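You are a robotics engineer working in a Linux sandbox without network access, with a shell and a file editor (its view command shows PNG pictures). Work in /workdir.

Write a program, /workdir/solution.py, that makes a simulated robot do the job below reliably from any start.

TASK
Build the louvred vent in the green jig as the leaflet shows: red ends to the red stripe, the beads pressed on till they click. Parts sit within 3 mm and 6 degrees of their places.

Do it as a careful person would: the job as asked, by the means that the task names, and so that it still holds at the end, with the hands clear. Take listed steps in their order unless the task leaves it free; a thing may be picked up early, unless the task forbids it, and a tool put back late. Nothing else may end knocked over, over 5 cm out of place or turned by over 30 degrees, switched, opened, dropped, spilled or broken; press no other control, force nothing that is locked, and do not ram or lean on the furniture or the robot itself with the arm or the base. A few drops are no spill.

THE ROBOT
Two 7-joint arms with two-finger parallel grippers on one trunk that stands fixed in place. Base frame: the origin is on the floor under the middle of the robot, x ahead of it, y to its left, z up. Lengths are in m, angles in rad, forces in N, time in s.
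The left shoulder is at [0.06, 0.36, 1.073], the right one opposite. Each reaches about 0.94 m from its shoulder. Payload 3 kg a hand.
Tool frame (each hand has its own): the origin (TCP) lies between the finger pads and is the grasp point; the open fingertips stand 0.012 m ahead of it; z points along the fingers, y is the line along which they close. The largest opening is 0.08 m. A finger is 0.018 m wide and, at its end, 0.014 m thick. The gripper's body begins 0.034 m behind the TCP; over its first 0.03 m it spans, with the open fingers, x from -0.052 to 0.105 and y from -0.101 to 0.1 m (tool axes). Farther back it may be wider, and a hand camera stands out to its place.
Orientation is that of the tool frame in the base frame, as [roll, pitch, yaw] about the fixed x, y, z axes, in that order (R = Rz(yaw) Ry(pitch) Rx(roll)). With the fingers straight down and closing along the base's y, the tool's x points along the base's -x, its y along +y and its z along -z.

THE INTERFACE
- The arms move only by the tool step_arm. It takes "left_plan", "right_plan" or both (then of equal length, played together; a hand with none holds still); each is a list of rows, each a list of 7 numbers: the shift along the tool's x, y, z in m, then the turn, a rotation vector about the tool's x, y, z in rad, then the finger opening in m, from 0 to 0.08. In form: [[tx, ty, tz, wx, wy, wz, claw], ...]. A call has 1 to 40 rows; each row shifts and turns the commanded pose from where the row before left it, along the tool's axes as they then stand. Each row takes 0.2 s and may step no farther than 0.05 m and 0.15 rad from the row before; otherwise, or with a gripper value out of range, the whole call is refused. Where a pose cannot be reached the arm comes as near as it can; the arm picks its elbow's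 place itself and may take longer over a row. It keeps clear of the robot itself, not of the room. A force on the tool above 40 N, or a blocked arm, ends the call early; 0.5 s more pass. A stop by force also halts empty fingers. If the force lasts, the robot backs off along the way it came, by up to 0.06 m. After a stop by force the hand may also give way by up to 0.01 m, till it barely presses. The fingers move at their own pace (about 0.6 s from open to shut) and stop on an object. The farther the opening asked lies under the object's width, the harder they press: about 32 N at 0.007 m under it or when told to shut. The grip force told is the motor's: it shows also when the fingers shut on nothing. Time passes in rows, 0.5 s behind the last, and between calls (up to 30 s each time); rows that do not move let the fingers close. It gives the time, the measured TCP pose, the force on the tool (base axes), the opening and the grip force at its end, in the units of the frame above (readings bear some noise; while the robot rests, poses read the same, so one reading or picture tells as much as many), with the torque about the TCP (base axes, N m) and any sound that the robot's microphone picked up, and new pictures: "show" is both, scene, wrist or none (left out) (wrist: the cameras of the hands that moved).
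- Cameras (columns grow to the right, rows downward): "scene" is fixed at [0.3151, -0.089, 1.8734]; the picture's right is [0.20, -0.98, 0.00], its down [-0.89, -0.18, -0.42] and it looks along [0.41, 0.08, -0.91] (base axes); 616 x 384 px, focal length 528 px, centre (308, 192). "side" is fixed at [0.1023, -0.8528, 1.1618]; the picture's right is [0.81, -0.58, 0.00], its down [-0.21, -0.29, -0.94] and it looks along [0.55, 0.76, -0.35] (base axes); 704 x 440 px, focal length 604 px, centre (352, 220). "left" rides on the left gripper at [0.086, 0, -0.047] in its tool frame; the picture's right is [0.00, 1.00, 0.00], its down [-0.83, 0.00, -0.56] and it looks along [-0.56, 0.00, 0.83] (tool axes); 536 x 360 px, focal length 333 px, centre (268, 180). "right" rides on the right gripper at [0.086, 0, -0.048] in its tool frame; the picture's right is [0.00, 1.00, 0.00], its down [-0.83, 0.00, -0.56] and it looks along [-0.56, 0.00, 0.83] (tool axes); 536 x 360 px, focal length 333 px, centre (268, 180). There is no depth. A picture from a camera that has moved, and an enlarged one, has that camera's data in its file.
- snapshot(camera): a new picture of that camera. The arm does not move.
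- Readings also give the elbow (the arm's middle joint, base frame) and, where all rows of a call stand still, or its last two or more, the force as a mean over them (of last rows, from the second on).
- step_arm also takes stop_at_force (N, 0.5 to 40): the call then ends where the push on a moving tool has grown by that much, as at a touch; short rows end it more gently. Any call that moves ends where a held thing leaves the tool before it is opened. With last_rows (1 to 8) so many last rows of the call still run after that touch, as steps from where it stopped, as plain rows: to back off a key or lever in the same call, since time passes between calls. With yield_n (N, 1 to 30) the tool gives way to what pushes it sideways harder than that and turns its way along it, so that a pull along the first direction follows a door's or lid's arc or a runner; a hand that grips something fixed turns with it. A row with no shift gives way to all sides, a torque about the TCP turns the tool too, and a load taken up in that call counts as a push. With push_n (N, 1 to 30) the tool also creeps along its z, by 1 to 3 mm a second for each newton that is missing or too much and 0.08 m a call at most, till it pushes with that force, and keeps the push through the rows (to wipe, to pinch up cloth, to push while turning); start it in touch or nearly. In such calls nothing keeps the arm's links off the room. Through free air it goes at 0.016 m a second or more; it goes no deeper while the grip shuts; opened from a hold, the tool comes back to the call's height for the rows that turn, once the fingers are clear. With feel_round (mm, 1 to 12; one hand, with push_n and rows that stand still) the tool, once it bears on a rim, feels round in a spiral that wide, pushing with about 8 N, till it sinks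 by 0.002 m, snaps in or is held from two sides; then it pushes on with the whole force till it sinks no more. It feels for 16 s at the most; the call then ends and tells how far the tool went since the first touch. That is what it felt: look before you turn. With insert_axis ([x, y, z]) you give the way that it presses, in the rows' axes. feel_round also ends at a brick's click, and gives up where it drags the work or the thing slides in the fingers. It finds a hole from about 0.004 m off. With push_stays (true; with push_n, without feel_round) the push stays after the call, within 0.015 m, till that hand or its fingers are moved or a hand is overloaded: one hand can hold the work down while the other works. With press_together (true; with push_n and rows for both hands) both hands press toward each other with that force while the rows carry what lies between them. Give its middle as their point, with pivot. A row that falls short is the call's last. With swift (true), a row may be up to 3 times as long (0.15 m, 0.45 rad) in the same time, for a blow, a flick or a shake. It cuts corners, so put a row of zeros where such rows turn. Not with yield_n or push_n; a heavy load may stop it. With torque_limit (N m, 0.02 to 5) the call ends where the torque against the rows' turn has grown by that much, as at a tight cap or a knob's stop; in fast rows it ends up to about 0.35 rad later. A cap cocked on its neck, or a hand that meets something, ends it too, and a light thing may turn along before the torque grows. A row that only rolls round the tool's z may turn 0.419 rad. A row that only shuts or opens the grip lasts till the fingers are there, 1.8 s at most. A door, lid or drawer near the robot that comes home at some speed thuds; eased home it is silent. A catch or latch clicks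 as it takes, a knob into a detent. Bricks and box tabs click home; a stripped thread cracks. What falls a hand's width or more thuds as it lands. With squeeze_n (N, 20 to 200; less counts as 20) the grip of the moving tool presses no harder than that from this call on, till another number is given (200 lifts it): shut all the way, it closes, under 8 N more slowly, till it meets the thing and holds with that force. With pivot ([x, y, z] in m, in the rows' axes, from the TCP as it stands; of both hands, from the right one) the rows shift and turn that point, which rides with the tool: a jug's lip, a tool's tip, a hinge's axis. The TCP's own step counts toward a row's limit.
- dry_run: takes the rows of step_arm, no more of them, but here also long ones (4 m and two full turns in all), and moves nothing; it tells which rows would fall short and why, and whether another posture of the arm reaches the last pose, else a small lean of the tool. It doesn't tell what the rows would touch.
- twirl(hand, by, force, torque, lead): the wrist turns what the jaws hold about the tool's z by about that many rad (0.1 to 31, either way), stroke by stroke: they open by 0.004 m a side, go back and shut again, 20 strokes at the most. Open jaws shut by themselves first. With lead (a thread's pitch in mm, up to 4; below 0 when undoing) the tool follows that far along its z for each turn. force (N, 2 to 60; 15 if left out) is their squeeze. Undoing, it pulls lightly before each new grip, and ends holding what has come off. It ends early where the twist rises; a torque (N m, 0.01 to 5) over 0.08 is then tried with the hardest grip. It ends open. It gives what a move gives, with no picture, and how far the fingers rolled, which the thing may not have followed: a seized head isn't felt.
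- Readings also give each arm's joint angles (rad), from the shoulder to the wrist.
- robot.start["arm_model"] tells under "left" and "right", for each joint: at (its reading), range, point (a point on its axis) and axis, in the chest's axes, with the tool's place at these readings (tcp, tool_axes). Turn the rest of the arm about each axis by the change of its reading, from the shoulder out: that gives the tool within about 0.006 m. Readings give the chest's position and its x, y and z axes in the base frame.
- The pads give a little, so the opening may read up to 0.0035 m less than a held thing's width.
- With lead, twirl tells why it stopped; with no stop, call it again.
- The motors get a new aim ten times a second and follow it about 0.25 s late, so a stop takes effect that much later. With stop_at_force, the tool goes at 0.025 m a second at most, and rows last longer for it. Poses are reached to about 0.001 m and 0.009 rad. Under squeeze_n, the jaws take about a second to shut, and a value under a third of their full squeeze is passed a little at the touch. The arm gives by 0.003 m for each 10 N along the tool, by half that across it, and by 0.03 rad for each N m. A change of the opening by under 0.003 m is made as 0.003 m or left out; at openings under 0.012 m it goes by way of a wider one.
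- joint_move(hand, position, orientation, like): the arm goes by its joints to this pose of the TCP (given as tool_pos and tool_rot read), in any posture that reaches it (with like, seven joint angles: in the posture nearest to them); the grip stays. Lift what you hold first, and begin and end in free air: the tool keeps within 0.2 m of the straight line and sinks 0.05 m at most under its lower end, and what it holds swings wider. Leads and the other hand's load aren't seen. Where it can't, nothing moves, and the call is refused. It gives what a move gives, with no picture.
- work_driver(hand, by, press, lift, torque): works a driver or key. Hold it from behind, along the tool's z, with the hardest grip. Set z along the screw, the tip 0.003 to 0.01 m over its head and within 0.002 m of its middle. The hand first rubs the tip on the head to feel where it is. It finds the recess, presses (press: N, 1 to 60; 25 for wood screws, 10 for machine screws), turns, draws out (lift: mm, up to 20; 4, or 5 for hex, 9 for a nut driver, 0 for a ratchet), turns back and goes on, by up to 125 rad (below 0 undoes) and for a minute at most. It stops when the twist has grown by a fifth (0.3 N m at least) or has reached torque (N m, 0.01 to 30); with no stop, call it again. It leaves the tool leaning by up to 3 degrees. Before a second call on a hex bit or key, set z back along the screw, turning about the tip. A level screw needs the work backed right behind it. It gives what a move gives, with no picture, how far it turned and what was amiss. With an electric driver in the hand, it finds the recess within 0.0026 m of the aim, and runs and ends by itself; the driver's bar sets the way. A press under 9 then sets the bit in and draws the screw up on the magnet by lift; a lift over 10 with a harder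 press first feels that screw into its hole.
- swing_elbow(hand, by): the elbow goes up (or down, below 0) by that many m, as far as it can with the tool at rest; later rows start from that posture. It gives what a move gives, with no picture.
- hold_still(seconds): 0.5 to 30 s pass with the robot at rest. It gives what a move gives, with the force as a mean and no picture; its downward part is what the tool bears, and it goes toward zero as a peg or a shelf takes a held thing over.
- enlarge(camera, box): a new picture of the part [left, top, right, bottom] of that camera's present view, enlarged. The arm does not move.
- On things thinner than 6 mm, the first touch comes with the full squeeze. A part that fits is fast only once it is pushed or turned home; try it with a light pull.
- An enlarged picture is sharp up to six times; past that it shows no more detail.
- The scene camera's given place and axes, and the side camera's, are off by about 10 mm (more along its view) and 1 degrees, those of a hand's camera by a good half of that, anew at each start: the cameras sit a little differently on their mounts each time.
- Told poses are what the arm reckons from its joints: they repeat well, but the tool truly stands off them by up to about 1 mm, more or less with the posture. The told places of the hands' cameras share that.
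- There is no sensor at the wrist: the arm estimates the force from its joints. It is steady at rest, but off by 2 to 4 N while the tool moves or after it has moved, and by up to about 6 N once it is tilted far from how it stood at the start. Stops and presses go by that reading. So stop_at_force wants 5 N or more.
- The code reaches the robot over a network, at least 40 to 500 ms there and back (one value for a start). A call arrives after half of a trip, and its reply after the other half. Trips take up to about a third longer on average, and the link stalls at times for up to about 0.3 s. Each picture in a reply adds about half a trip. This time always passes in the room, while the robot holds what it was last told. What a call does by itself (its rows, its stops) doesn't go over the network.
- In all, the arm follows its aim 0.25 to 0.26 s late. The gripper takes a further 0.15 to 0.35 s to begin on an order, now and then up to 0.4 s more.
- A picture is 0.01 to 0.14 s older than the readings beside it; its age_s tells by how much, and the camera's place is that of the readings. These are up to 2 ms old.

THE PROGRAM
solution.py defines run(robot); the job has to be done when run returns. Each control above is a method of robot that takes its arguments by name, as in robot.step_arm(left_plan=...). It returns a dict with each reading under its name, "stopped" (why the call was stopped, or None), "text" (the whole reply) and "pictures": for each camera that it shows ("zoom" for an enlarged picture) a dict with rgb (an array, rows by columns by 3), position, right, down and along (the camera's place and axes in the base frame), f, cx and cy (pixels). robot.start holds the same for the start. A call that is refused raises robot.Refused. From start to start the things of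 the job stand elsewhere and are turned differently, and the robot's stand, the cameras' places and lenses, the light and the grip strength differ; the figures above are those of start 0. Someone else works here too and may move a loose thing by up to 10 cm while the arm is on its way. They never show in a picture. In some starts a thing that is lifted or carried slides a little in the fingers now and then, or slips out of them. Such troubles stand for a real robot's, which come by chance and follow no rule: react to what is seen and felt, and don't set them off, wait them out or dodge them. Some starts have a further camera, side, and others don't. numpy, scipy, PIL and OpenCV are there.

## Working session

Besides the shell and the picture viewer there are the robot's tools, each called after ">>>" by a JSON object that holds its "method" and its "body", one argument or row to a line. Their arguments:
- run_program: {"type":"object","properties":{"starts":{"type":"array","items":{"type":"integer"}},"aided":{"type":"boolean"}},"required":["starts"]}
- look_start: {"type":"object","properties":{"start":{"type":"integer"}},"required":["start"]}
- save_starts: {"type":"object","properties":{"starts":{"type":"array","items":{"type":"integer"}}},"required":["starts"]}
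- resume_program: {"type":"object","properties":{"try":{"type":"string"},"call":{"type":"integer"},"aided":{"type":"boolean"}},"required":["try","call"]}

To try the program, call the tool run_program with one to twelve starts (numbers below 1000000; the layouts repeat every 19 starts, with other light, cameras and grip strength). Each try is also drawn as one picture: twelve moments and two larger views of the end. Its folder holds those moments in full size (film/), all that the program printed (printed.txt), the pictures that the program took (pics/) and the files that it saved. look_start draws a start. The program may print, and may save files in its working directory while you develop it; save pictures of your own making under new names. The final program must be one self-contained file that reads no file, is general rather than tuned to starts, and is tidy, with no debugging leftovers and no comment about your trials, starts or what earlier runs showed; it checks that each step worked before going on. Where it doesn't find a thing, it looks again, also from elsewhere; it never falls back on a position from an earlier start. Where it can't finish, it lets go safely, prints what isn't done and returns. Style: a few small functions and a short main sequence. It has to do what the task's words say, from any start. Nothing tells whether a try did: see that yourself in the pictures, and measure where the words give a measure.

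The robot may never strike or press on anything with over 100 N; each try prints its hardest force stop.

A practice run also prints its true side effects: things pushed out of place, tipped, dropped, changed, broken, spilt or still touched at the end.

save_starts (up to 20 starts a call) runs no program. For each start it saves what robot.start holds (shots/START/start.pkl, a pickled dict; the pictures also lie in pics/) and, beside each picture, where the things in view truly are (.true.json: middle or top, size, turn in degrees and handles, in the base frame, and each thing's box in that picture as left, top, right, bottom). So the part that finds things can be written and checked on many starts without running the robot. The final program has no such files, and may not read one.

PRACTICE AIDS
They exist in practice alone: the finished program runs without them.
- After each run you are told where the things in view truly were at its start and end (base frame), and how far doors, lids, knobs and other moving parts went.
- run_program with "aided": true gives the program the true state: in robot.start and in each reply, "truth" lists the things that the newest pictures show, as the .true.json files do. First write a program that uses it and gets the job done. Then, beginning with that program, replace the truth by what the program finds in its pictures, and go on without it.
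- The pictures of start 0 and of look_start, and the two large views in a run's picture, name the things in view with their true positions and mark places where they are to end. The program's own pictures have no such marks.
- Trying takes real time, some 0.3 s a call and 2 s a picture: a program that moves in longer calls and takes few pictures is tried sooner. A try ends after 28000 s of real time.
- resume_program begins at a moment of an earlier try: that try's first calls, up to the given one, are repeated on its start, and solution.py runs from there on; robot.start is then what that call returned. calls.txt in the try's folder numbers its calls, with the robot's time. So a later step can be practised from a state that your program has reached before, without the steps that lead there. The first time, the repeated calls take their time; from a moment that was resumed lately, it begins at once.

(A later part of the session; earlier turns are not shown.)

```bash
cd /workdir && cat src/e_planning.py
```

```text
# ---------------------------------------------------------------- choosing grips
# A grip is the tool's pose in the part's frame. Each choice has a price; the cheapest chain of grips is taken.

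ROOM = 0.0015           # kept between a hand and whatever it should not touch
RELEASE = 0.008         # how much wider than a part the fingers open to let it go
HAND_OVER = 3.0         # the price of passing a part to the other hand
SKEWS = sorted(itertools.product(range(-40, 41, 10), range(-30, 31, 15)), key=lambda pair: np.hypot(*pair))


def width(shape, grip):
    return 2 * np.abs(grip[:3, 1]) @ shape.half


@functools.lru_cache
def grips_on(shape, face=0):
    """Grips over one of the long faces, and their prices: best is square, deep, central, with a landmark in view."""
    grips, prices, height = [], [], shape.half[2 - face % 2]
    steps = int(min(0.9 * shape.half[0], 0.1) / 0.0125)
    depths = {min(depth, 2 * height - 0.002) for depth in (0.02, 0.015, 0.01)}
    for along, roll, yaw, depth in itertools.product(np.arange(-steps, steps + 1), range(-40, 41, 10), (0, 180), depths):
        lead = np.abs(turn("y", roll)[2, :3]) @ (0.009, 0, 0.012)
        place = turn("x", 90 * face) @ shift(0.0125 * along, 0, height - depth + lead)
        grips.append(place @ turn("y", roll) @ turn("z", yaw) @ DOWN)
        lens = turn("x", -90 * face) @ grips[-1] @ LENS
        side = np.sign(grips[-1][0, 0])
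        x, _, z = apply(inv(lens), np.outer((-1, 1), height * UP) + (side * shape.landmark, 0, 0)).T
        blind = max(np.abs(x / z)) > 0.46 or side * lens[0, 3] < shape.landmark + 0.008
        cramped, shallow = max(0, height + 0.032 - lens[2, 3]), max(depths) - depth
        prices.append(norm([along / 4, roll / 35, shallow / 0.0045, cramped / 0.006, 3 * blind]) ** 2)
    clear = gaps(np.array(grips), hand_shape(WIDE)[-len(BODY):], shape.boxes) > 2 * ROOM
    return np.array(grips)[clear], np.array(prices)[clear]


def obstacles(cell, but=None):
    return boxes_of(cell.things(but)) + [(shift(z=cell.table - 0.5), np.array([2, 2, 0.5]))]


def upper_face(part):
    """Which of its long faces a part turns upward, and the way that this face looks."""
    ways = [(part.pose @ turn("x", 90 * face))[:3, 2] for face in range(4)]
    return max(enumerate(ways), key=lambda pair: pair[1][2])


def taking(cell, hand, part, poses, narrowest):
    """The price of coming down round a part to each of the poses, and the opening for it."""
    prices, openings, boxes = hand.strain(poses), np.zeros(len(poses)), obstacles(cell, part)
    for margin in (0.028, 0.02, 0.012, 0.008):
        index = np.flatnonzero((prices < np.inf) & (openings == 0))
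        boxes_there = hand_shape(min(narrowest + margin, WIDE))
        for up, others in ((0, boxes), (0.02, boxes), (0, part.boxes()), (0.01, part.boxes())):
            index = index[gaps(shift(*up * upper_face(part)[1]) @ poses[index], boxes_there, others) > ROOM]
        openings[index] = min(narrowest + margin, WIDE)
        prices[index] += 0.008 / margin
    return np.where(openings > 0, prices, np.inf), openings


def seatings(shape):
    """The ways a part may lie as it goes in, each with how far short of its place the hand may let go of it.

    A slat can be started a little steeper than its grooves, which lifts the hand over the end rail.
    """
    if shape is not SLAT:
        return [(flip, [0]) for flip in shape.flips]
    steeper = shift(z=-0.016) @ turn("x", -5) @ shift(z=0.016)
    return [(tilt @ flip, np.arange(least, 0.039, 0.002))
            for tilt, least in ((shift(), 0), (steeper, 0.028)) for flip in shape.flips]


def placing(cell, hand, part, grips, goal):
    """For each grip: the price of bringing the part to the goal, its seating, and how far short the hand stops."""
    boxes, fingers, ways = obstacles(cell, part), hand_shape(2 * part.shape.half[1] + RELEASE), []
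    for seating, backs in seatings(part.shape):
        short, blocked = np.zeros(len(grips)), np.flatnonzero(grips[:, 2, 2] < -0.65)
        for back in backs:
            short[blocked], poses = back, goal @ shift(z=back) @ seating @ grips[blocked]
            able = hand.strain(poses) < np.inf
            able[able] = gaps(poses[able], fingers, boxes) > ROOM
            blocked = blocked[~able]
        prices = np.maximum(hand.strain(goal @ nudge(np.outer(short, np.eye(6)[2])) @ seating @ grips),
                            hand.strain(goal @ shift(z=part.shape.entry + 0.008) @ seating @ grips)) + 150 * short
        prices[blocked] = prices[grips[:, 2, 2] >= -0.65] = np.inf
        ways.append((prices, np.tile(seating, (len(grips), 1, 1)), short))
    best = np.argmin([prices for prices, _, _ in ways], axis=0), np.arange(len(grips))
    return [np.array(column)[best] for column in zip(*ways)]


def side_by_side(grips, others):
    """Which grips leave room for which of the other hand's, with both cameras pointing outward."""
    def inmost(poses):
        return (np.sign(poses[:, 0, :1]) * apply(poses, corners(hand_shape(WIDE)))[..., 0]).min(axis=1)

    return (np.outer(grips[:, 0, 0], others[:, 0, 0]) < 0) & (np.add.outer(inmost(grips), inmost(others)) > 0.008)


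def route(cell, part, goal, hand, grips, prices, distrust=0):
    """The cheapest way to the goal from one of this hand's grips: its price, and the grips of the hands in turn.

    `distrust` is the price of not changing hands. A part that is held from below is first taken from the side.
    """
    chains, best = [[grip] for grip in grips], (np.inf, [])
    while chains and len(chains[0]) <= 4 and prices.min() < best[0]:
        totals = prices + placing(cell, hand, part, grips, goal)[0] + distrust * (len(chains[0]) == 1)
        if totals.min() < best[0]:
            best = totals.min(), chains[totals.argmin()]
        hand, (taken, extra) = cell.other(hand), grips_on(part.shape, int(grips[0, 2, 2] > 0.5))
        table = np.where(side_by_side(grips, taken), prices[:, None], np.inf)
        able = table.min(axis=0) < np.inf
        grips, prices = taken[able], (table.min(axis=0) + extra + HAND_OVER)[able]
        chains = [chains[index] + [grip] for index, grip in zip(table.argmin(axis=0)[able], grips)]
    return best


def askew(shape, face, grips, lean, twist):
    """Tool poses from which the closing fingers swivel a part by `twist` and tip it by `lean` into these grips.

    The upper finger lies behind the part's top edge and pulls it over onto the lower one.
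    """
    roll = turn("x", 90 * face)
    edge = roll @ shift(*np.abs(roll[:3, :3] @ shape.half) * (0, np.sign(lean), 1))
    poses = edge @ turn("x", lean) @ shift(y=-0.012 * np.tan(np.radians(lean))) @ inv(edge) @ grips
    swivel = roll @ nudge(np.outer(poses[:, 0, 3], np.eye(6)[0]))
    return swivel @ turn("z", twist) @ inv(swivel) @ poses


Pick = collections.namedtuple("Pick", "skew price hand part grip pose opening")


def plan_pick(cell, part, goal):
    """How to take a part, with the tool's pose in the part's frame. One that is hard to reach is taken askew."""
    face, options = upper_face(part)[0], []
    grips, prices = grips_on(part.shape, face)
    for lean, twist in SKEWS:
        skew = np.hypot(lean, twist)
        if options and skew > options[0].skew + (20 if part.shape is RAIL else 5):
            break
        poses = askew(part.shape, face, grips, lean, twist)
        for hand in cell.hands:
            extra, openings = taking(cell, hand, part, part.pose @ poses, width(part.shape, grips[0]) + 0.0004 * skew)
            price, chain = route(cell, part, goal, hand, grips[extra < np.inf], (prices + extra)[extra < np.inf])
            if chain:
                index = norm(grips - chain[0], axis=(1, 2)).argmin()
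                options.append(Pick(skew, price + 2 * (skew > 0) + 0.1 * skew, hand, part, grips[index], poses[index], openings[index]))
    return min(options, key=lambda option: option.price, default=None)


def plan_push(cell, part, spot):
    """The hand and tool pose whose shut fingertips best push on a spot, against the spot's z."""
    poses = np.array([shift(*spot[:3, 3]) @ turn("z", yaw) @ turn("y", lean) @ DOWN @ shift(z=-0.012)
                      for yaw, lean in itertools.product(range(0, 360, 15), range(-40, 41, 10))])
    clear = gaps(poses, hand_shape(0), obstacles(cell, part)) > -ROOM
    prices = [np.where(clear, hand.strain(poses) + 12 * (1 + poses[:, :3, 2] @ spot[:3, 2]), np.inf)
              for hand in cell.hands]
    if np.min(prices) == np.inf:
        raise Trouble(f"no hand can push on the {part.shape.name}")
    side, index = np.unravel_index(np.argmin(prices), np.shape(prices))
    return cell.hands[side], poses[index]
```

```bash
cd /workdir && cat src/f_building.py src/g_main.py dev/m_main.py dev/tail.py
```

```text
# ---------------------------------------------------------------- building

def goal_of(cell, shape, place):
    """Where a part belongs, given how the stiles have come to lie."""
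    stiles = {part.shape: part.pose for part in cell.built()}
    if shape is BEAD:
        side = np.sign(place[1, 3])
        stile = stiles[FAR_STILE if side > 0 else NEAR_STILE]
        return shift(*stile[:3, 3]) @ turn("z", heading(stile)) @ shift(0, -side * STILE_Y, -LEVEL) @ place
    if shape in (RAIL, SLAT):
        ends = np.array([apply(stiles[stile], place[None, :3, 3] * (1, 0, 0))[0] for stile in (NEAR_STILE, FAR_STILE)])
        across = unit((ends[1] - ends[0]) * (1, 1, 0))
        return frame(np.cross(across, UP), across, UP, ends.mean(axis=0)) @ shift(-place[0, 3], 0, -LEVEL) @ place
    return cell.jig.pose @ shift(y=0.0005 * np.sign(place[1, 3])) @ place


def take_hold(hand, part, grip, lift=(0, 0, 0)):
    """Shuts the fingers on a part. A small lift frees it to come square between them."""
    hand.set_fingers(0)
    hand.move(shift(*lift) @ hand.aim, pace=0.005)
    if not hand.holds(part, grip):
        raise Trouble(f"the {hand.name} hand missed the {part.shape.name}")
    hand.load, hand.grip, hand.grip_known, hand.error = part, grip, True, shift()


def pick_up(cell, shape, goal):
    """Takes a loose part of this shape; one that has gone astray comes first. Returns the hand that has it."""
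    loose = sorted(cell.loose(shape), key=lambda part: -part.pose[1, 3])
    astray = [part for part in loose if part.pose[2, 2] < 0.98 or gap(part.boxes(), cell.jig.boxes()) < 0.005]
    picks = [pick for pick in (plan_pick(cell, part, goal) for part in astray or loose[:2]) if pick]
    if not picks:
        raise Trouble(f"no {shape.name} is in sight and in reach")
    pick = min(picks, key=lambda pick: pick.skew)
    hand, part, expected, up = pick.hand, pick.part, pick.part.pose, upper_face(pick.part)[1]
    dlog('pick', hand.name, shape.name, gs(pick.grip), 'skew %.0f open %.0f' % (pick.skew, pick.opening * 1000)) #DEV
    cell.other(hand).park()
    hand.travel(shift(*0.07 * up) @ part.pose @ pick.pose, opening=pick.opening)
    view = hand.look()
    score = locate(part, [view], slack(part, up, 0.002, 1, (0.0004, 0.1)), cell.things(part))
    dlog('  seen %.2f' % score, f6(between(expected, part.pose))); dpic('pick', view, [part], cell) #DEV
    if score < 0.5 or norm(between(expected, part.pose)[:3]) > 0.02:
        part.pose = expected
        raise Trouble(f"the {shape.name} is no longer where it was")
    pose = part.pose @ pick.pose
    hand.move(shift(*0.035 * up) @ pose)
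    if hand.feel(pose, force=TOUCH + 2) > 0.004:
        raise Trouble(f"something is in the way of the {shape.name}")
    take_hold(hand, part, pick.grip, 0.012 * up)
    hand.grip_known = pick.skew == 0 and part not in astray
    if shape is not SLAT:
        cell.cleared.append(expected[:3, 3])
    hand.move(shift(*0.06 * up) @ hand.aim, pace=0.015)
    return hand


def sight(cell, hand, wobble):
    """A picture from a loaded hand. What is built tells how far the hand is from its told pose; the grip takes that up."""
    part, view = hand.load, hand.look()
    told = view.told
    view.told = before = told @ hand.error
    settle_view(view, [cell.jig, *cell.built()], [part], wobble)
    hand.error, part.pose = inv(told) @ view.told, view.told @ inv(before) @ part.pose
    hand.grip = inv(part.pose) @ hand.pose
    return view


def measure(cell, hand):
    """Finds out just how the held part sits in the fingers. Returns which of its pieces the picture shows."""
    part, view = hand.load, sight(cell, hand, UNSURE)
    carried = part.pose #DEV
    spread = slack(part, hand.pose[:3, 1], 0.001, 0.5, (0.0005, 0.2)) * (2, 1, 1, 1, 1, 1)
    score = min(refine(part, [view], spread, cell.things(part)))
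    shown = matches(part, view, cell.things(part), 0.5) > 0.5
    hand.grip_known = score > 0.55 and shown[part.shape.kinds["across"]].any()
    dlog('  measure %.2f %.2f' % LOG['refine'], 'err', f6(between(shift(), hand.error)), 'in hand', f6(between(carried, part.pose))); dpic('measure', view, cell.things(), cell) #DEV
    if hand.grip_known:
        hand.grip = inv(part.pose) @ hand.pose
    return shown


def examine(cell, holder):
    """Shows the held part's side to the other hand's camera, which finds it however far it has slid."""
    part, viewer = holder.load, cell.other(holder)
    place = shift(0.68, cell.jig.pose[1, 3] / 2, cell.table + 0.16) @ turn("x", -35 * holder.side)
    poses = np.array([place @ flip @ inv(held_face(holder)) @ holder.grip for flip in FLIPS[:2]])
    holder.travel(holder.drawn_in(min(poses, key=lambda pose: abs(holder.wrist(pose)[1])), 0.7))
    sight(cell, holder, UNSURE)
    views, spread = [], slack(part, holder.pose[:3, 1], 0.003, 2, (0.0005, 0.2))
    carried = part.pose #DEV
    for yaw in (90, 65, 115):
        viewer.travel(viewer.drawn_in(viewing(part.pose[:3, 3], 0.3, -yaw * viewer.side, -10), 0.7), opening=WIDE)
        views.append(viewer.look())
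        settle_view(views[-1], [cell.jig, *cell.built()], [part], UNSURE)
        score = locate(part, views, spread, cell.things(part), np.array([10, 4, 4, 4, 4, 4]))
        dlog('  examine %.2f %.2f' % (score, LOG['refine'][1]), 'in hand', f6(between(carried, part.pose))); dpic('examine', views[-1], cell.things(), cell) #DEV
        if min(score, support(part, views, cell.things(part), "across", 0.5, doubt=0.5)) > 0.55:
            break
    else:
        raise Trouble(f"the {part.shape.name} is not to be made out in the {holder.name} hand")
    holder.grip, holder.grip_known = inv(part.pose) @ holder.pose, True
    viewer.park()


def has_slid(cell, hand, shown):
    """Whether the held part's edges have left the places in the picture that showed them before."""
    view = sight(cell, hand, STEADY)
    now = matches(hand.load, view, cell.things(hand.load), within=2.2)
    telling = shown & np.isfinite(now)
    across = telling & hand.load.shape.kinds["across"]
    dlog('  sight', 'err', f6(between(shift(), hand.error)), 'kept %.0f/%d, %.0f/%d' % (now[telling].sum(), telling.sum(), now[across].sum(), across.sum())); dpic('sight', view, cell.things(), cell) #DEV
    return now[telling].sum() < 0.6 * telling.sum() or now[across].sum() < 0.45 * across.sum()


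def held_face(hand):
    """The turn from the held part's frame to one whose z is the face that the hand comes from."""
    return max((turn("x", 90 * face) for face in range(4)), key=lambda roll: -roll[:3, 2] @ hand.grip[:3, 2])


def let_go(hand):
    """Opens the fingers a little and backs away."""
    part, hand.load = hand.load, None
    hand.set_fingers(width(part.shape, hand.grip) + RELEASE)
    hand.move(shift(*0.04 * (part.pose @ held_face(hand))[:3, 2]) @ hand.aim, pace=0.01)


def put_down(cell, hand):
    """Lays the held part on a free spot between the jig and the places that parts were taken from."""
    part, roll, jig = hand.load, held_face(hand), cell.jig.pose[:3, 3]
    hand.feel(shift(*0.05 * (part.pose @ roll)[:3, 2]) @ hand.aim, force=15)
    level = cell.table + np.abs(roll[:3, 2]) @ part.shape.half
    poses = np.array([shift(*(jig + share * (place - jig))[:2], level) @ turn("z", yaw) @ inv(roll)
                      for place in cell.cleared for share in np.linspace(0, 1, 11) for yaw in range(0, 360, 15)])
    room = gaps(poses, part.shape.boxes + hand_boxes(hand.grip, WIDE), boxes_of(cell.things(part)))
    pose = poses[(hand.strain(poses @ hand.grip) - 1000 * np.minimum(room, 0.02)).argmin()] @ hand.grip
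    hand.travel(shift(z=0.08) @ pose)
    hand.feel(shift(z=-0.003) @ pose)
    let_go(hand)


def hand_over(cell, giver, grip, examined):
    """Passes the part to the other hand, which takes it with this grip. Returns the hand that then has it."""
    taker, part = cell.other(giver), giver.load
    grips = {giver: giver.grip, taker: grip}
    up = -unit(giver.grip[:3, 2] + grip[:3, 2])
    ahead = unit(np.cross(grips[cell.left][:3, 0] - grips[cell.right][:3, 0], up))
    middle = frame(ahead, np.cross(up, ahead), up, (giver.grip[:3, 3] + grip[:3, 3]) / 2)
    meeting = shift(0.62, 0, cell.table + 0.17) @ inv(middle)
    giver.travel(meeting @ giver.grip)
    if not examined:
        measure(cell, giver)
    if not giver.grip_known:
        return giver
    taker.travel(part.pose @ shift(0.06 * np.sign(grip[0, 0]), 0, 0.05) @ grip, opening=width(part.shape, grip) + 0.03)
    taker.move(part.pose @ shift(z=0.03) @ grip)
    if taker.feel(part.pose @ grip) > 0.003:
        raise Trouble("the hands do not meet")
    take_hold(taker, part, grip)
    giver.load = None
    giver.set_fingers(width(part.shape, giver.grip) + 0.02)
    giver.move(giver.aim @ shift(z=-0.04), giver.aim @ shift(0.06, 0, -0.08), pace=0.015)
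    giver.park()
    return taker


def corner_first(shape, towards):
    """Poses that lead a part into a snug place: its lowest corner goes in, runs against the walls, the rest follows.

    `towards` tells which corner, by its signs along the part's x and y.
    """
    signs = np.sign(towards[:2]) * shape.snug
    corner = shift(*signs * shape.half[:2], -shape.half[2])
    pitch, roll = np.degrees(0.002 / shape.half[:2]) * signs * (1, -1)
    steps = ((-1, -2, 4, 1, 1), (-1, -2, -2, 1, 1), (1.3, -2, -2, 1, 1), (1.3, -2, -2, 0, 1), (1, 1.2, -2, 0, 1),
             (1, 1.2, -2, 0, 0), (0, 0, -4, 0, 0), (0, 0, -10.5, 0, 0))
    return [shift(*0.001 * signs * (x, y), shape.entry + 0.001 * z)
            @ corner @ turn("y", pitch * a) @ turn("x", roll * b) @ inv(corner) for x, y, z, a, b in steps]


def proud(part, goal):
    """How far the higher end of a part stands above its place."""
    return apply(inv(goal) @ part.pose, np.outer((-1, 1), part.shape.half * (1, 0, 0)))[:, 2].max()


def insert(cell, hand, goal):
    """Lines the held part up and slides it in as far as the hand may go. Backs out and fails if an end catches."""
    part, shape = hand.load, hand.load.shape
    _, seating, short = (column[0] for column in placing(cell, hand, part, hand.grip[None], goal))

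    def tool(pose):
        return goal @ pose @ seating @ hand.grip

    aside = (-0.055, 0, 0) if shape is BEAD else -0.025 * tool(shift())[:3, 0] @ goal[:3, 0] * goal[:3, 0]
    hand.travel(shift(*aside) @ tool(shift(z=shape.entry + 0.05)))
    edges = measure(cell, hand)
    if not hand.grip_known:
        return False
    hand.move(tool(shift(z=shape.entry + 0.035)), tool(shift(z=shape.entry + 0.012)))
    if has_slid(cell, hand, edges):
        return False
    way, up = [tool(pose) for pose in corner_first(shape, apply(inv(goal), hand.shoulder[None])[0])], goal[:3, 2]
    if hand.feel(way[0]) > 0.003 or not hand.reach(way[0]):
        return False
    dlog('  lined up', f6(between(way[0] @ inv(hand.grip), part.pose))) #DEV
    hand.feel(*way[1:], force=10)
    dlog('  started', f6(between(goal @ seating, part.pose)), hand.reading('contact_force')) #DEV
    going = not has_slid(cell, hand, edges) and proud(part, goal) < shape.entry - (0.002 if shape is BEAD else 0.004)
    if going and shape.entry > 0.01:
        hand.feel(shift(*(short - shape.entry + 0.009) * up) @ way[-1], force=10)
        going = proud(part, goal) < shape.entry - 0.012
    if not going:
        hand.move(shift(*0.025 * up) @ way[-1], pace=0.008)
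        return False
    dlog('  in', f6(between(goal @ seating, part.pose)), 'short %.1f' % (short * 1000), hand.reading('contact_force')) #DEV
    let_go(hand)
    return True


def push(cell, part, goal, force):
    """Pushes on the part's top with shut fingertips. Returns the hand that did."""
    hand, pose = plan_push(cell, part, goal @ shift(z=part.shape.half[2]))
    up, height = goal[:3, 2], max(proud(part, goal), 0)
    cell.other(hand).park()
    hand.travel(shift(*(height + 0.018) * up) @ pose, opening=0)
    hand.feel(shift(*-0.0008 * force * up) @ pose, force=force, pace=0.002)
    dlog('  pushed', hand.name, 'from %.1f' % (height * 1000), 'to %.1f' % ((hand.pose - pose)[:3, 3] @ up * 1000), hand.reading('contact_force')) #DEV
    if part.shape is SLAT:
        part.pose = goal @ shift(z=max(0, (hand.pose - pose)[:3, 3] @ up))
    hand.move(shift(*(height + 0.02) * up) @ pose, pace=0.02)
    return hand


def started(part, goal):
    """Whether a part is in line with its place and has entered it."""
    error = min((between(goal @ flip, part.pose) for flip in part.shape.flips), key=norm)
    return (abs(error[0]) < 0.01 and abs(error[1]) < 0.003 + 0.05 * error[2] and norm(error[3:]) < 0.12
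            and proud(part, goal) < part.shape.entry - 0.003)


def inspect(cell, hand, part, goal):
    """Looks at a part in the jig from two sides, to learn how it and the stiles lie. Tells whether it was seen."""
    views, known, spread = [], [cell.jig, *cell.built()], np.r_[[0.002] * 3, [0.02] * 3]
    if part.shape in (RAIL, SLAT):
        spread[[0, 3]] = 0.0002, 0.005
    cell.other(hand).park()
    for yaw in (-20, -70):
        hand.travel(hand.drawn_in(viewing(part.pose[:3, 3], 0.3, yaw * hand.side, 12), 0.7), opening=WIDE)
        views.append(hand.look())
        settle_view(views[-1], known, [part], UNSURE)
    guesses = [Thing(part.shape, pose) for pose in (part.pose, goal)]
    scores = [locate(guess, views, spread, cell.things(part), 3) for guess in guesses]
    if max(scores) > 0.6:
        part.pose = guesses[np.argmax(scores)].pose
        stiles = {stile: slack(stile, UP, 0.0006, 0.15, (0.0002, 0.1)) for stile in cell.built()[:2]}
        fit(views, {**stiles, part: spread}, known, reaches=(3, 2, 2))
    dlog('  inspect %.2f %.2f' % tuple(scores), f6(min((between(goal @ flip, part.pose) for flip in part.shape.flips), key=norm))); dpic('inspect', views[1], cell.things(), cell) #DEV
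    return max(scores) > 0.6


def seat(cell, hand, part, goal):
    """Sees a part that has entered its place right down into it. Tells whether it is there."""
    for again in range(3):
        if started(part, goal) and (again or proud(part, goal) > 0.008):
            hand = push(cell, part, goal, 8 + 4 * again)
        if not (inspect(cell, hand, part, goal) and started(part, goal)):
            break
        if proud(part, goal) < (0.004 if part.shape is BEAD else 0.0025):
            return True
    return False


def click_on(cell, bead, goal):
    """Presses a bead down, harder each time, till it has been heard to click. One that does not is upside down."""
    clicks = sum(part.shape is BEAD for part in cell.built())
    for force in (22, 34):
        if cell.clicks <= clicks:
            push(cell, bead, goal, force)
    if cell.clicks <= clicks:
        bead.pose = bead.pose @ turn("x", 180)
        raise Trouble("the bead does not click")


def fetch(cell, shape, goal):
    """Brings a part to its place and lets go of it there. Returns the hand and the part."""
    hand = pick_up(cell, shape, goal)
    part, failures = hand.load, 0
    for _ in range(10):
        doubtful = not hand.grip_known
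        if doubtful:
            examine(cell, hand)
        _, chain = route(cell, part, goal, hand, hand.grip[None], np.zeros(1), HAND_OVER * failures)
        dlog('  chain', [gs(grip) for grip in chain]) if len(chain) != 1 else 0 #DEV
        if not chain:
            break
        if len(chain) > 1:
            hand, failures = hand_over(cell, hand, chain[1], doubtful), 0
        elif insert(cell, hand, goal):
            return hand, part
        else:
            hand.grip_known, failures = False, failures + 1
    raise Trouble(f"the {shape.name} does not go in")


def build_in(cell, shape, place):
    """One step of the leaflet. A part that is already about its place is not fetched anew."""
    goal = goal_of(cell, shape, place)
    part = next((part for part in cell.loose(shape) + cell.lost
                 if part.shape is shape and part.pose[2, 2] > 0 and norm(between(goal, part.pose)[:3]) < 0.06), None)
    if not (part and seat(cell, cell.right if goal[1, 3] < 0 else cell.left, part, goal)):
        hand, part = fetch(cell, shape, goal)
        if not seat(cell, hand, part, goal):
            raise Trouble(f"the {shape.name} is not in its place")
    if shape is BEAD:
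        click_on(cell, part, goal)
    if shape is SLAT:
        part.pose = goal
    part.built_in = True
    cell.parts = [each for each in cell.parts if each is not part] + [part]


def clear_hands(cell):
    """Lays down what is held and takes both hands out of the way."""
    cell.call("hold_still", seconds=1)
    for hand in sorted(cell.hands, key=lambda hand: hand.load is not None):
        hand.aim = hand.pose
        if hand.load:
            put_down(cell, hand)
        else:
            hand.set_fingers(min(hand.reading("finger_gap") + RELEASE, WIDE))
        hand.park(backing=0.04)


def persist(cell, step, *arguments):
    """Does a step. After a mishap it frees the hands, looks the table over again and begins the step anew."""
    for again in range(6):
        try:
            if again:
                clear_hands(cell)
                take_stock(cell, again)
            return step(cell, *arguments)
        except (Trouble, cell.robot.Refused) as trouble:
            print(f"Trouble: {trouble}.")
            dlog('TROUBLE', trouble) #DEV
    raise Trouble("the same step went wrong again and again")


def run(robot):
    cell = Cell(robot)
    try:
        find_jig(cell)
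        for hand in cell.hands:
            calibrate(cell, hand)
        take_stock(cell)
        for shape, place in STEPS:
            persist(cell, build_in, shape, place)
        print("The vent is built.")
    except (Trouble, robot.Refused) as trouble:
        undone = ", ".join(shape.name for shape, _ in STEPS[len(cell.built()):])
        print(f"Stopped: {trouble}. Not built in: {undone}.")
    for _ in range(3):
        with contextlib.suppress(Trouble, robot.Refused):
            return clear_hands(cell)
    print("The hands are not clear of the work.")
def run(robot):
    import os,json,traceback
    cfg=json.load(open('/workdir/dev/cfg.json'))
    try:
        if cfg.get('state'): cell,k0=load_state(robot,'/workdir/runs/'+cfg['state'])
        else:
            cell,k0=Cell(robot),0
            find_jig(cell)
            for hand in cell.hands: calibrate(cell,hand)
            take_stock(cell); dlog('jig',fmt(cell.jig.pose))
        for k in range(k0,cfg.get('until',12)):
            save_state(cell,k)
            persist(cell,build_in,*STEPS[k])
        save_state(cell,k+1)
    except Exception as e:
        dlog('TROUBLE',traceback.format_exc()); print('FAILED',e)
    clear_hands(cell)
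    dlog('END t=%.0f'%cell.reply['time_s']); print('built',len(cell.built()),'t=%.0f'%cell.reply['time_s'])

# ======== dev
import pickle, time, sys
DEBUG=False
np.set_printoptions(precision=4,suppress=True,linewidth=200)
_vi=View.__init__
def _vinit(self,picture,camera,blockers):
    _vi(self,picture,camera,blockers); self.rgb=picture['rgb']; self.picture=picture
View.__init__=_vinit
def overlay(view,things,others=(),scale=2):
    im=cv2.resize(view.rgb,None,fx=scale,fy=scale,interpolation=cv2.INTER_CUBIC)
    boxes=[b for t in {*things,*others} for b in t.boxes()]+view.blockers
    for t in things:
        idx,n,f,w=seen_edges(view,t,boxes,3)
        px=view.project(apply(t.pose,t.shape.pieces[idx].reshape(-1,3)).reshape(-1,2,3))
        for p,ff,ww in zip(px,f,w):
            a=p[0]*0.75+p[1]*0.25;b=p[0]*0.25+p[1]*0.75
            c=(0,255,255) if abs(ff)<1.0 and ww>0.2 else (255,0,255) if ww>0.2 else (60,60,255)
            cv2.line(im,tuple((((a+.5)*scale-.5)*16).astype(int).tolist()),tuple((((b+.5)*scale-.5)*16).astype(int).tolist()),c,1,cv2.LINE_AA,4)
    return im
def pack(v): return dict(picture=v.picture,mount=v.camera.mount,hue=v.camera.table_hue,blockers=v.blockers,offset=v.offset,told=v.told,cam=id(v.camera))
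def unpack(ds):
    cams={};out=[]
    for d in ds:
        c=cams.setdefault(d['cam'],Camera()); c.mount=d['mount'];c.table_hue=d['hue']
        v=View(d['picture'],c,d['blockers']); v.offset=d['offset']; v.told=d.get('told',v.told); out.append(v)
    return out
def fmt(T):
    e=Rotation.from_matrix(T[:3,:3]).as_euler('xyz',degrees=True)
    return '[%.1f %.1f %.1f | %.2f %.2f %.2f]'%(*T[:3,3]*1000,*e)
def f6(v): return '[%.2f %.2f %.2f | %.2f %.2f %.2f]'%(*v[:3]*1000,*np.degrees(v[3:]))
def against_truth(parts,s):
    import glob,json
    seen={}
    for f in glob.glob(f'/workdir/shots/{s%19}/pics/*.true.json'):
        for t in json.load(open(f))['things']: seen[(t['name'],tuple(t['centre']))]=t
    o=[]
    for p in parts:
        t=min(seen.values(),key=lambda t:norm(p.pose[:2,3]-t['centre'][:2]))
        d=1000*norm(p.pose[:2,3]-t['centre'][:2]); e=wrap(heading(p.pose)-t['yaw']-90*(p.shape in(RAIL,SLAT)))
        if 'stile' not in p.shape.name: e=wrap(2*e)/2
        if d>4 or abs(e)>1.5 or p.shape.name not in t['name']: o.append('BAD %s/%s d%.0f e%.0f'%(p.shape.name,t['name'],d,e))
    return len(parts),o
LOG={'n':0,'pic':0,'t':0}
def dlog(*a):
    with open('log.txt','a') as f: print('[%d]'%LOG['n'],*a,file=f)
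_refine=refine
def refine(*a):
    LOG['refine']=r=_refine(*a); return r
def gs(G): return '%d/%d/%s/%.0f'%(round(G[0,3]*1000),round(np.degrees(np.arcsin(-G[0,2]))),'+' if G[0,0]>0 else '-',G[2,3]*1000)
def dpic(name,view,things,cell):
    LOG['pic']+=1
    cv2.imwrite('d%03d_%s.jpg'%(LOG['pic'],name),overlay(view,things,cell.things(),2)[...,::-1])
    pickle.dump(dict(view=pack(view),things=[(t.shape.name,t.pose,t.built_in) for t in cell.things()]),open('d%03d_%s.pkl'%(LOG['pic'],name),'wb'))
def log_call(cell,control,args):
    LOG['n']+=1; r=cell.reply
    t=r['text']
    if r['stopped'] or 'out of reach' in t or 'heard' in t: dlog('   !',[l.replace('out of reach, approached as far as the arm can','OOR').replace(' (1 is at the shoulder)','').replace("the force on the tool changed by as much as was asked; the commanded pose now lies on the row's line, as far along as the tool got",'touch')[:260] for l in t.split('\n') if not l.startswith(('left_','right_','chest','time_s','left joints allow','right joints allow','stops so far'))])
_cp=Cell.picture
def _picture(self,*a,**k):
    LOG['n']+=1
    return _cp(self,*a,**k)
Cell.picture=_picture
SHAPES={s.name:s for s in (JIG,NEAR_STILE,FAR_STILE,RAIL,SLAT,BEAD)}
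def save_state(cell,k):
    pickle.dump(dict(k=k,n=LOG['n'],table=cell.table,jig=cell.jig.pose,parts=[(p.shape.name,p.pose,p.built_in) for p in cell.parts],
        cleared=cell.cleared,clicks=cell.clicks,hands=[(h.camera.mount,h.camera.table_hue,h.aim,h.opening) for h in cell.hands],start={k:v for k,v in cell.robot.start.items()}),open('state%02d.pkl'%k,'wb'))
    dlog('== step',k,'t=%.0f'%cell.reply['time_s'])
def load_state(robot,f):
    D=pickle.load(open(f,'rb')); now=robot.start
    class R:
        start=D['start']
        def __getattr__(s,n): return getattr(robot,n)
    cell=Cell(R()); cell.table=D['table']; cell.jig=Thing(JIG,D['jig']); LOG['n']=D['n']; cell.cleared=D.get('cleared',[]); cell.clicks=D.get('clicks',0)
    if 'left_tool_pos' in now: cell.reply=now
    for n,p,b in D['parts']:
        cell.parts.append(Thing(SHAPES[n],p)); cell.parts[-1].built_in=b
    for h,(m,hue,aim,o) in zip(cell.hands,D['hands']): h.camera.mount,h.camera.table_hue,h.aim,h.opening=m,hue,aim,o
    return cell,D['k']
```

```bash
cd /workdir && echo '{"until":12}' > dev/cfg.json; ./build.sh dev/m_main.py; cat t.py; cat sm.sh; cat lg.sh; cat show.sh; cat ed.py; time python3 t.py $(seq 0 18) 2>&1 | cut -c1-260
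```

```text
from dev.env import *
import time
def depth(shape,G): return 1000*(shape.half[2]-corners([(G@a,b) for a,b in hand_shape(0.02)[:2]])[:,2].min())
for s in map(int,sys.argv[1:]):
    c=stub_cell(s); o=[]; t=time.time()
    for k,(shape,place) in enumerate(STEPS):
        goal=goal_of(c,shape,place)
        loose=sorted(c.loose(shape),key=lambda p:-p.pose[1,3])
        picks=[p for p in (plan_pick(c,p,goal) for p in loose[:2]) if p]
        if not picks: o.append('NONE'); part=loose[0]
        else:
            p=min(picks,key=lambda p:p.skew); part=p.part
            R=p.pose[:3,:3]@p.grip[:3,:3].T; e=Rotation.from_matrix(R).as_euler('xyz',degrees=True)
            _,chain=route(c,part,goal,p.hand,p.grip[None],np.zeros(1))
            h=p.hand if len(chain)%2 else c.other(p.hand)
            short=placing(c,h,part,chain[-1][None],goal)[2][0]
            o.append(p.hand.name[0]+'>'.join('%.0f@%.0f'%(depth(shape,g),g[0,3]*1000) for g in chain)+('(L%.0f T%.0f)'%(e[0],e[2]) if p.skew else '')+('s%.0f'%(short*1000) if short else ''))
        part.pose=goal; part.built_in=True; c.parts.remove(part); c.parts.append(part)
    print(s,' '.join(o),'%.0fs'%(time.time()-t),flush=True)
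#!/bin/bash
# usage: sm.sh run-prefix : short summary of the unusual events
for d in /workdir/runs/$1*; do echo "=== $(basename $d) $(tail -1 $d/log.txt)"; grep -E "TROUBLE|examine|skew [1-9]|gone [1-9]|stopped|Error|OOR|thud|measure 0\.[0-5]|measure 0\... 0\.[0-5]" $d/log.txt | grep -v "touch" | cut -c1-${2:-170}; done
#!/bin/bash
# usage: lg.sh run from to
awk -v a=$2 -v b=$3 '{ if (match($0,/^\[[0-9]+\]/)) n=substr($0,2,RLENGTH-2)+0; if (n>=a && n<=b) print }' /workdir/runs/$1/log.txt | sed "s/out of reach, approached as far as the arm can/OOR/; s/ (1 is at the shoulder)//; s/'stops so far[^']*', //" | cut -c1-220
#!/bin/bash
# usage: show.sh run cols scale n1 n2 ...
r=$1; c=$2; sc=$3; shift 3; F=""
for n in "$@"; do F="$F $(ls /workdir/runs/$r/d$(printf %03d $n)_*.jpg)"; done
python3 /workdir/mont.py /workdir/t_a.png $c $F
python3 -c "
from PIL import Image
i=Image.open('/workdir/t_a.png'); i.resize((int(i.width*$sc),int(i.height*$sc)),Image.LANCZOS).save('/workdir/t_a.png')"
def sub(f,a,b,n=1):
    f='/workdir/'+f
    s=open(f).read(); assert s.count(a)>=1,(f,a); open(f,'w').write(s.replace(a,b,n))
def between(f,a,b,new):
    f='/workdir/'+f
    s=open(f).read(); i=s.index(a); j=s.index(b,i+1) if b else len(s); open(f,'w').write(s[:i]+new+s[j:])
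A,B,C,D,E,F,G=['src/'+n for n in ('a_geometry.py','b_vision.py','c_motion.py','d_finding.py','e_planning.py','f_building.py','g_main.py')]
0 r20@50>20@-75 r15@-25 l20@-25 l15@62(L-10 T0) l20@-12s6 l20@-25s6 l20@-25s28 l15@-38s38 l15@-38s28 l15@-62s38 r11@-88 r11@-38 10s
1 r20@12 r20@-25 l20@25 l20@38 l20@-25s6 l15@-25s2 l20@-50s28 l10@-38s36 l15@-62>20@50s28 r15@-38s38 r11@-38 r11@38 11s
2 r20@-25 r20@-25 l20@25 l15@-62>20@50(L10 T0) l15@-62>20@50s6 r15@-25s2 r20@-25s28 r15@-25s38 r20@-12s28 r15@-25s38 r11@-38 r11@38 14s
3 r20@12 r20@-25 l20@-25 l15@-50(L20 T0) l15@-25s2 l15@-38s4 l15@-62>20@50s28 l15@-62>15@50s38 r15@-25s24 r15@-25s38 r11@-38 r11@-38 11s
4 r20@12 r20@-25 l20@-25 l20@62>20@-62(L-10 T0) l15@-38s28 l15@-62>20@50s6 r15@-38s28 r15@-38s38 r20@-25s28 r15@-25s38 r11@38 r11@-38 12s
5 r20@12 r20@-25 l20@25 l10@50(L10 T30) l15@-25s2 l15@-38s4 l15@-62>20@50s28 l15@-62>15@50s38 r15@-25s24 r15@-25s38 r11@-38 r11@-38 14s
6 r20@-25 r20@-25 l20@-25 l20@-62>20@62(L20 T0) l15@-62>20@50s6 r15@-25s2 r20@-25s28 r15@-25s38 r20@-12s28 r15@-25s38 r11@-38 r11@-38 13s
7 r20@12 r20@-25 l20@-38 l15@38 l15@-25s2 l15@-38s4 l15@-62>20@50s28 l15@-62>15@50s38 r15@-25s24 r15@-25s38 r11@38 r11@-38 11s
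8 r20@12 r20@25 l20@-25 l20@62(L20 T0) l20@-25s6 l15@-25s2 l20@-50s28 l10@-38s36 l15@-62>20@50s28 r15@-38s38 r11@-38 r11@38 10s
9 r20@38>20@-88 r20@-25 l20@25 l20@-38 l20@-25s6 l15@-25s2 l20@-50s28 l10@-38s36 l15@-62>20@50s28 r15@-38s38 r11@-38 r11@-38 12s
10 r20@12 r20@-25 l20@25 l15@-62(L10 T0) l15@-25s2 l15@-38s4 l15@-62>20@50s28 l15@-62>15@50s38 r15@-25s24 r15@-25s38 r11@-38 r11@-38 12s
11 r10@-12 r20@12 l20@25 l15@62(L10 T0) l15@-25s2 l15@-38s4 l15@-62>20@50s28 l15@-62>15@50s38 r15@-25s24 r15@-25s38 r11@-38 r11@-38 11s
12 r20@12 r20@-25 l20@25 l15@38 l15@-25s2 l15@-38s4 l15@-62>20@50s28 l15@-62>15@50s38 r15@-25s24 r15@-25s38 r11@-38 r11@38 12s
13 r20@12 r20@-38 l20@25 l15@50(L-20 T0) l15@-25s2 l15@-38s4 l15@-62>20@50s28 l15@-62>15@50s38 r15@-25s24 r15@-25s38 r11@-38 r11@-38 11s
14 r20@12 r20@-25 l20@-25(L-30 T0) l20@50(L-30 T-30) l20@-25s6 l15@-25s2 l20@-50s28 l10@-38s36 l15@-62>20@50s28 r15@-38s38 r11@-38 r11@-38 12s
15 r20@12 r20@-25 l20@38 r10@50 l15@-62>20@50s6 r15@-25s2 r20@-25s28 r15@-25s38 r20@-12s28 r15@-25s38 r11@-38 r11@38 13s
16 r20@12 r20@-12 l20@-25 l10@38(L-40 T0) l20@-25s6 l15@-25s2 l20@-50s28 l10@-38s36 l15@-62>20@50s28 r15@-38s38 r11@-38 r11@-38 11s
17 l20@-88 r15@-38(L-10 T0) l20@25 l15@38 l20@-12s6 l20@-25s6 l20@-25s28 l15@-38s38 l15@-38s28 l15@-62s38 r11@88 r11@-38 10s
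18 r20@25>20@-100 r20@-25 l20@25 l20@38(L20 T0) l20@-12s6 l20@-25s6 l20@-25s28 l15@-38s38 l15@-38s28 l15@-62s38 r11@-88 r11@-38 9s
real	3m39.671s
user	3m33.333s
sys	0m2.046s
```

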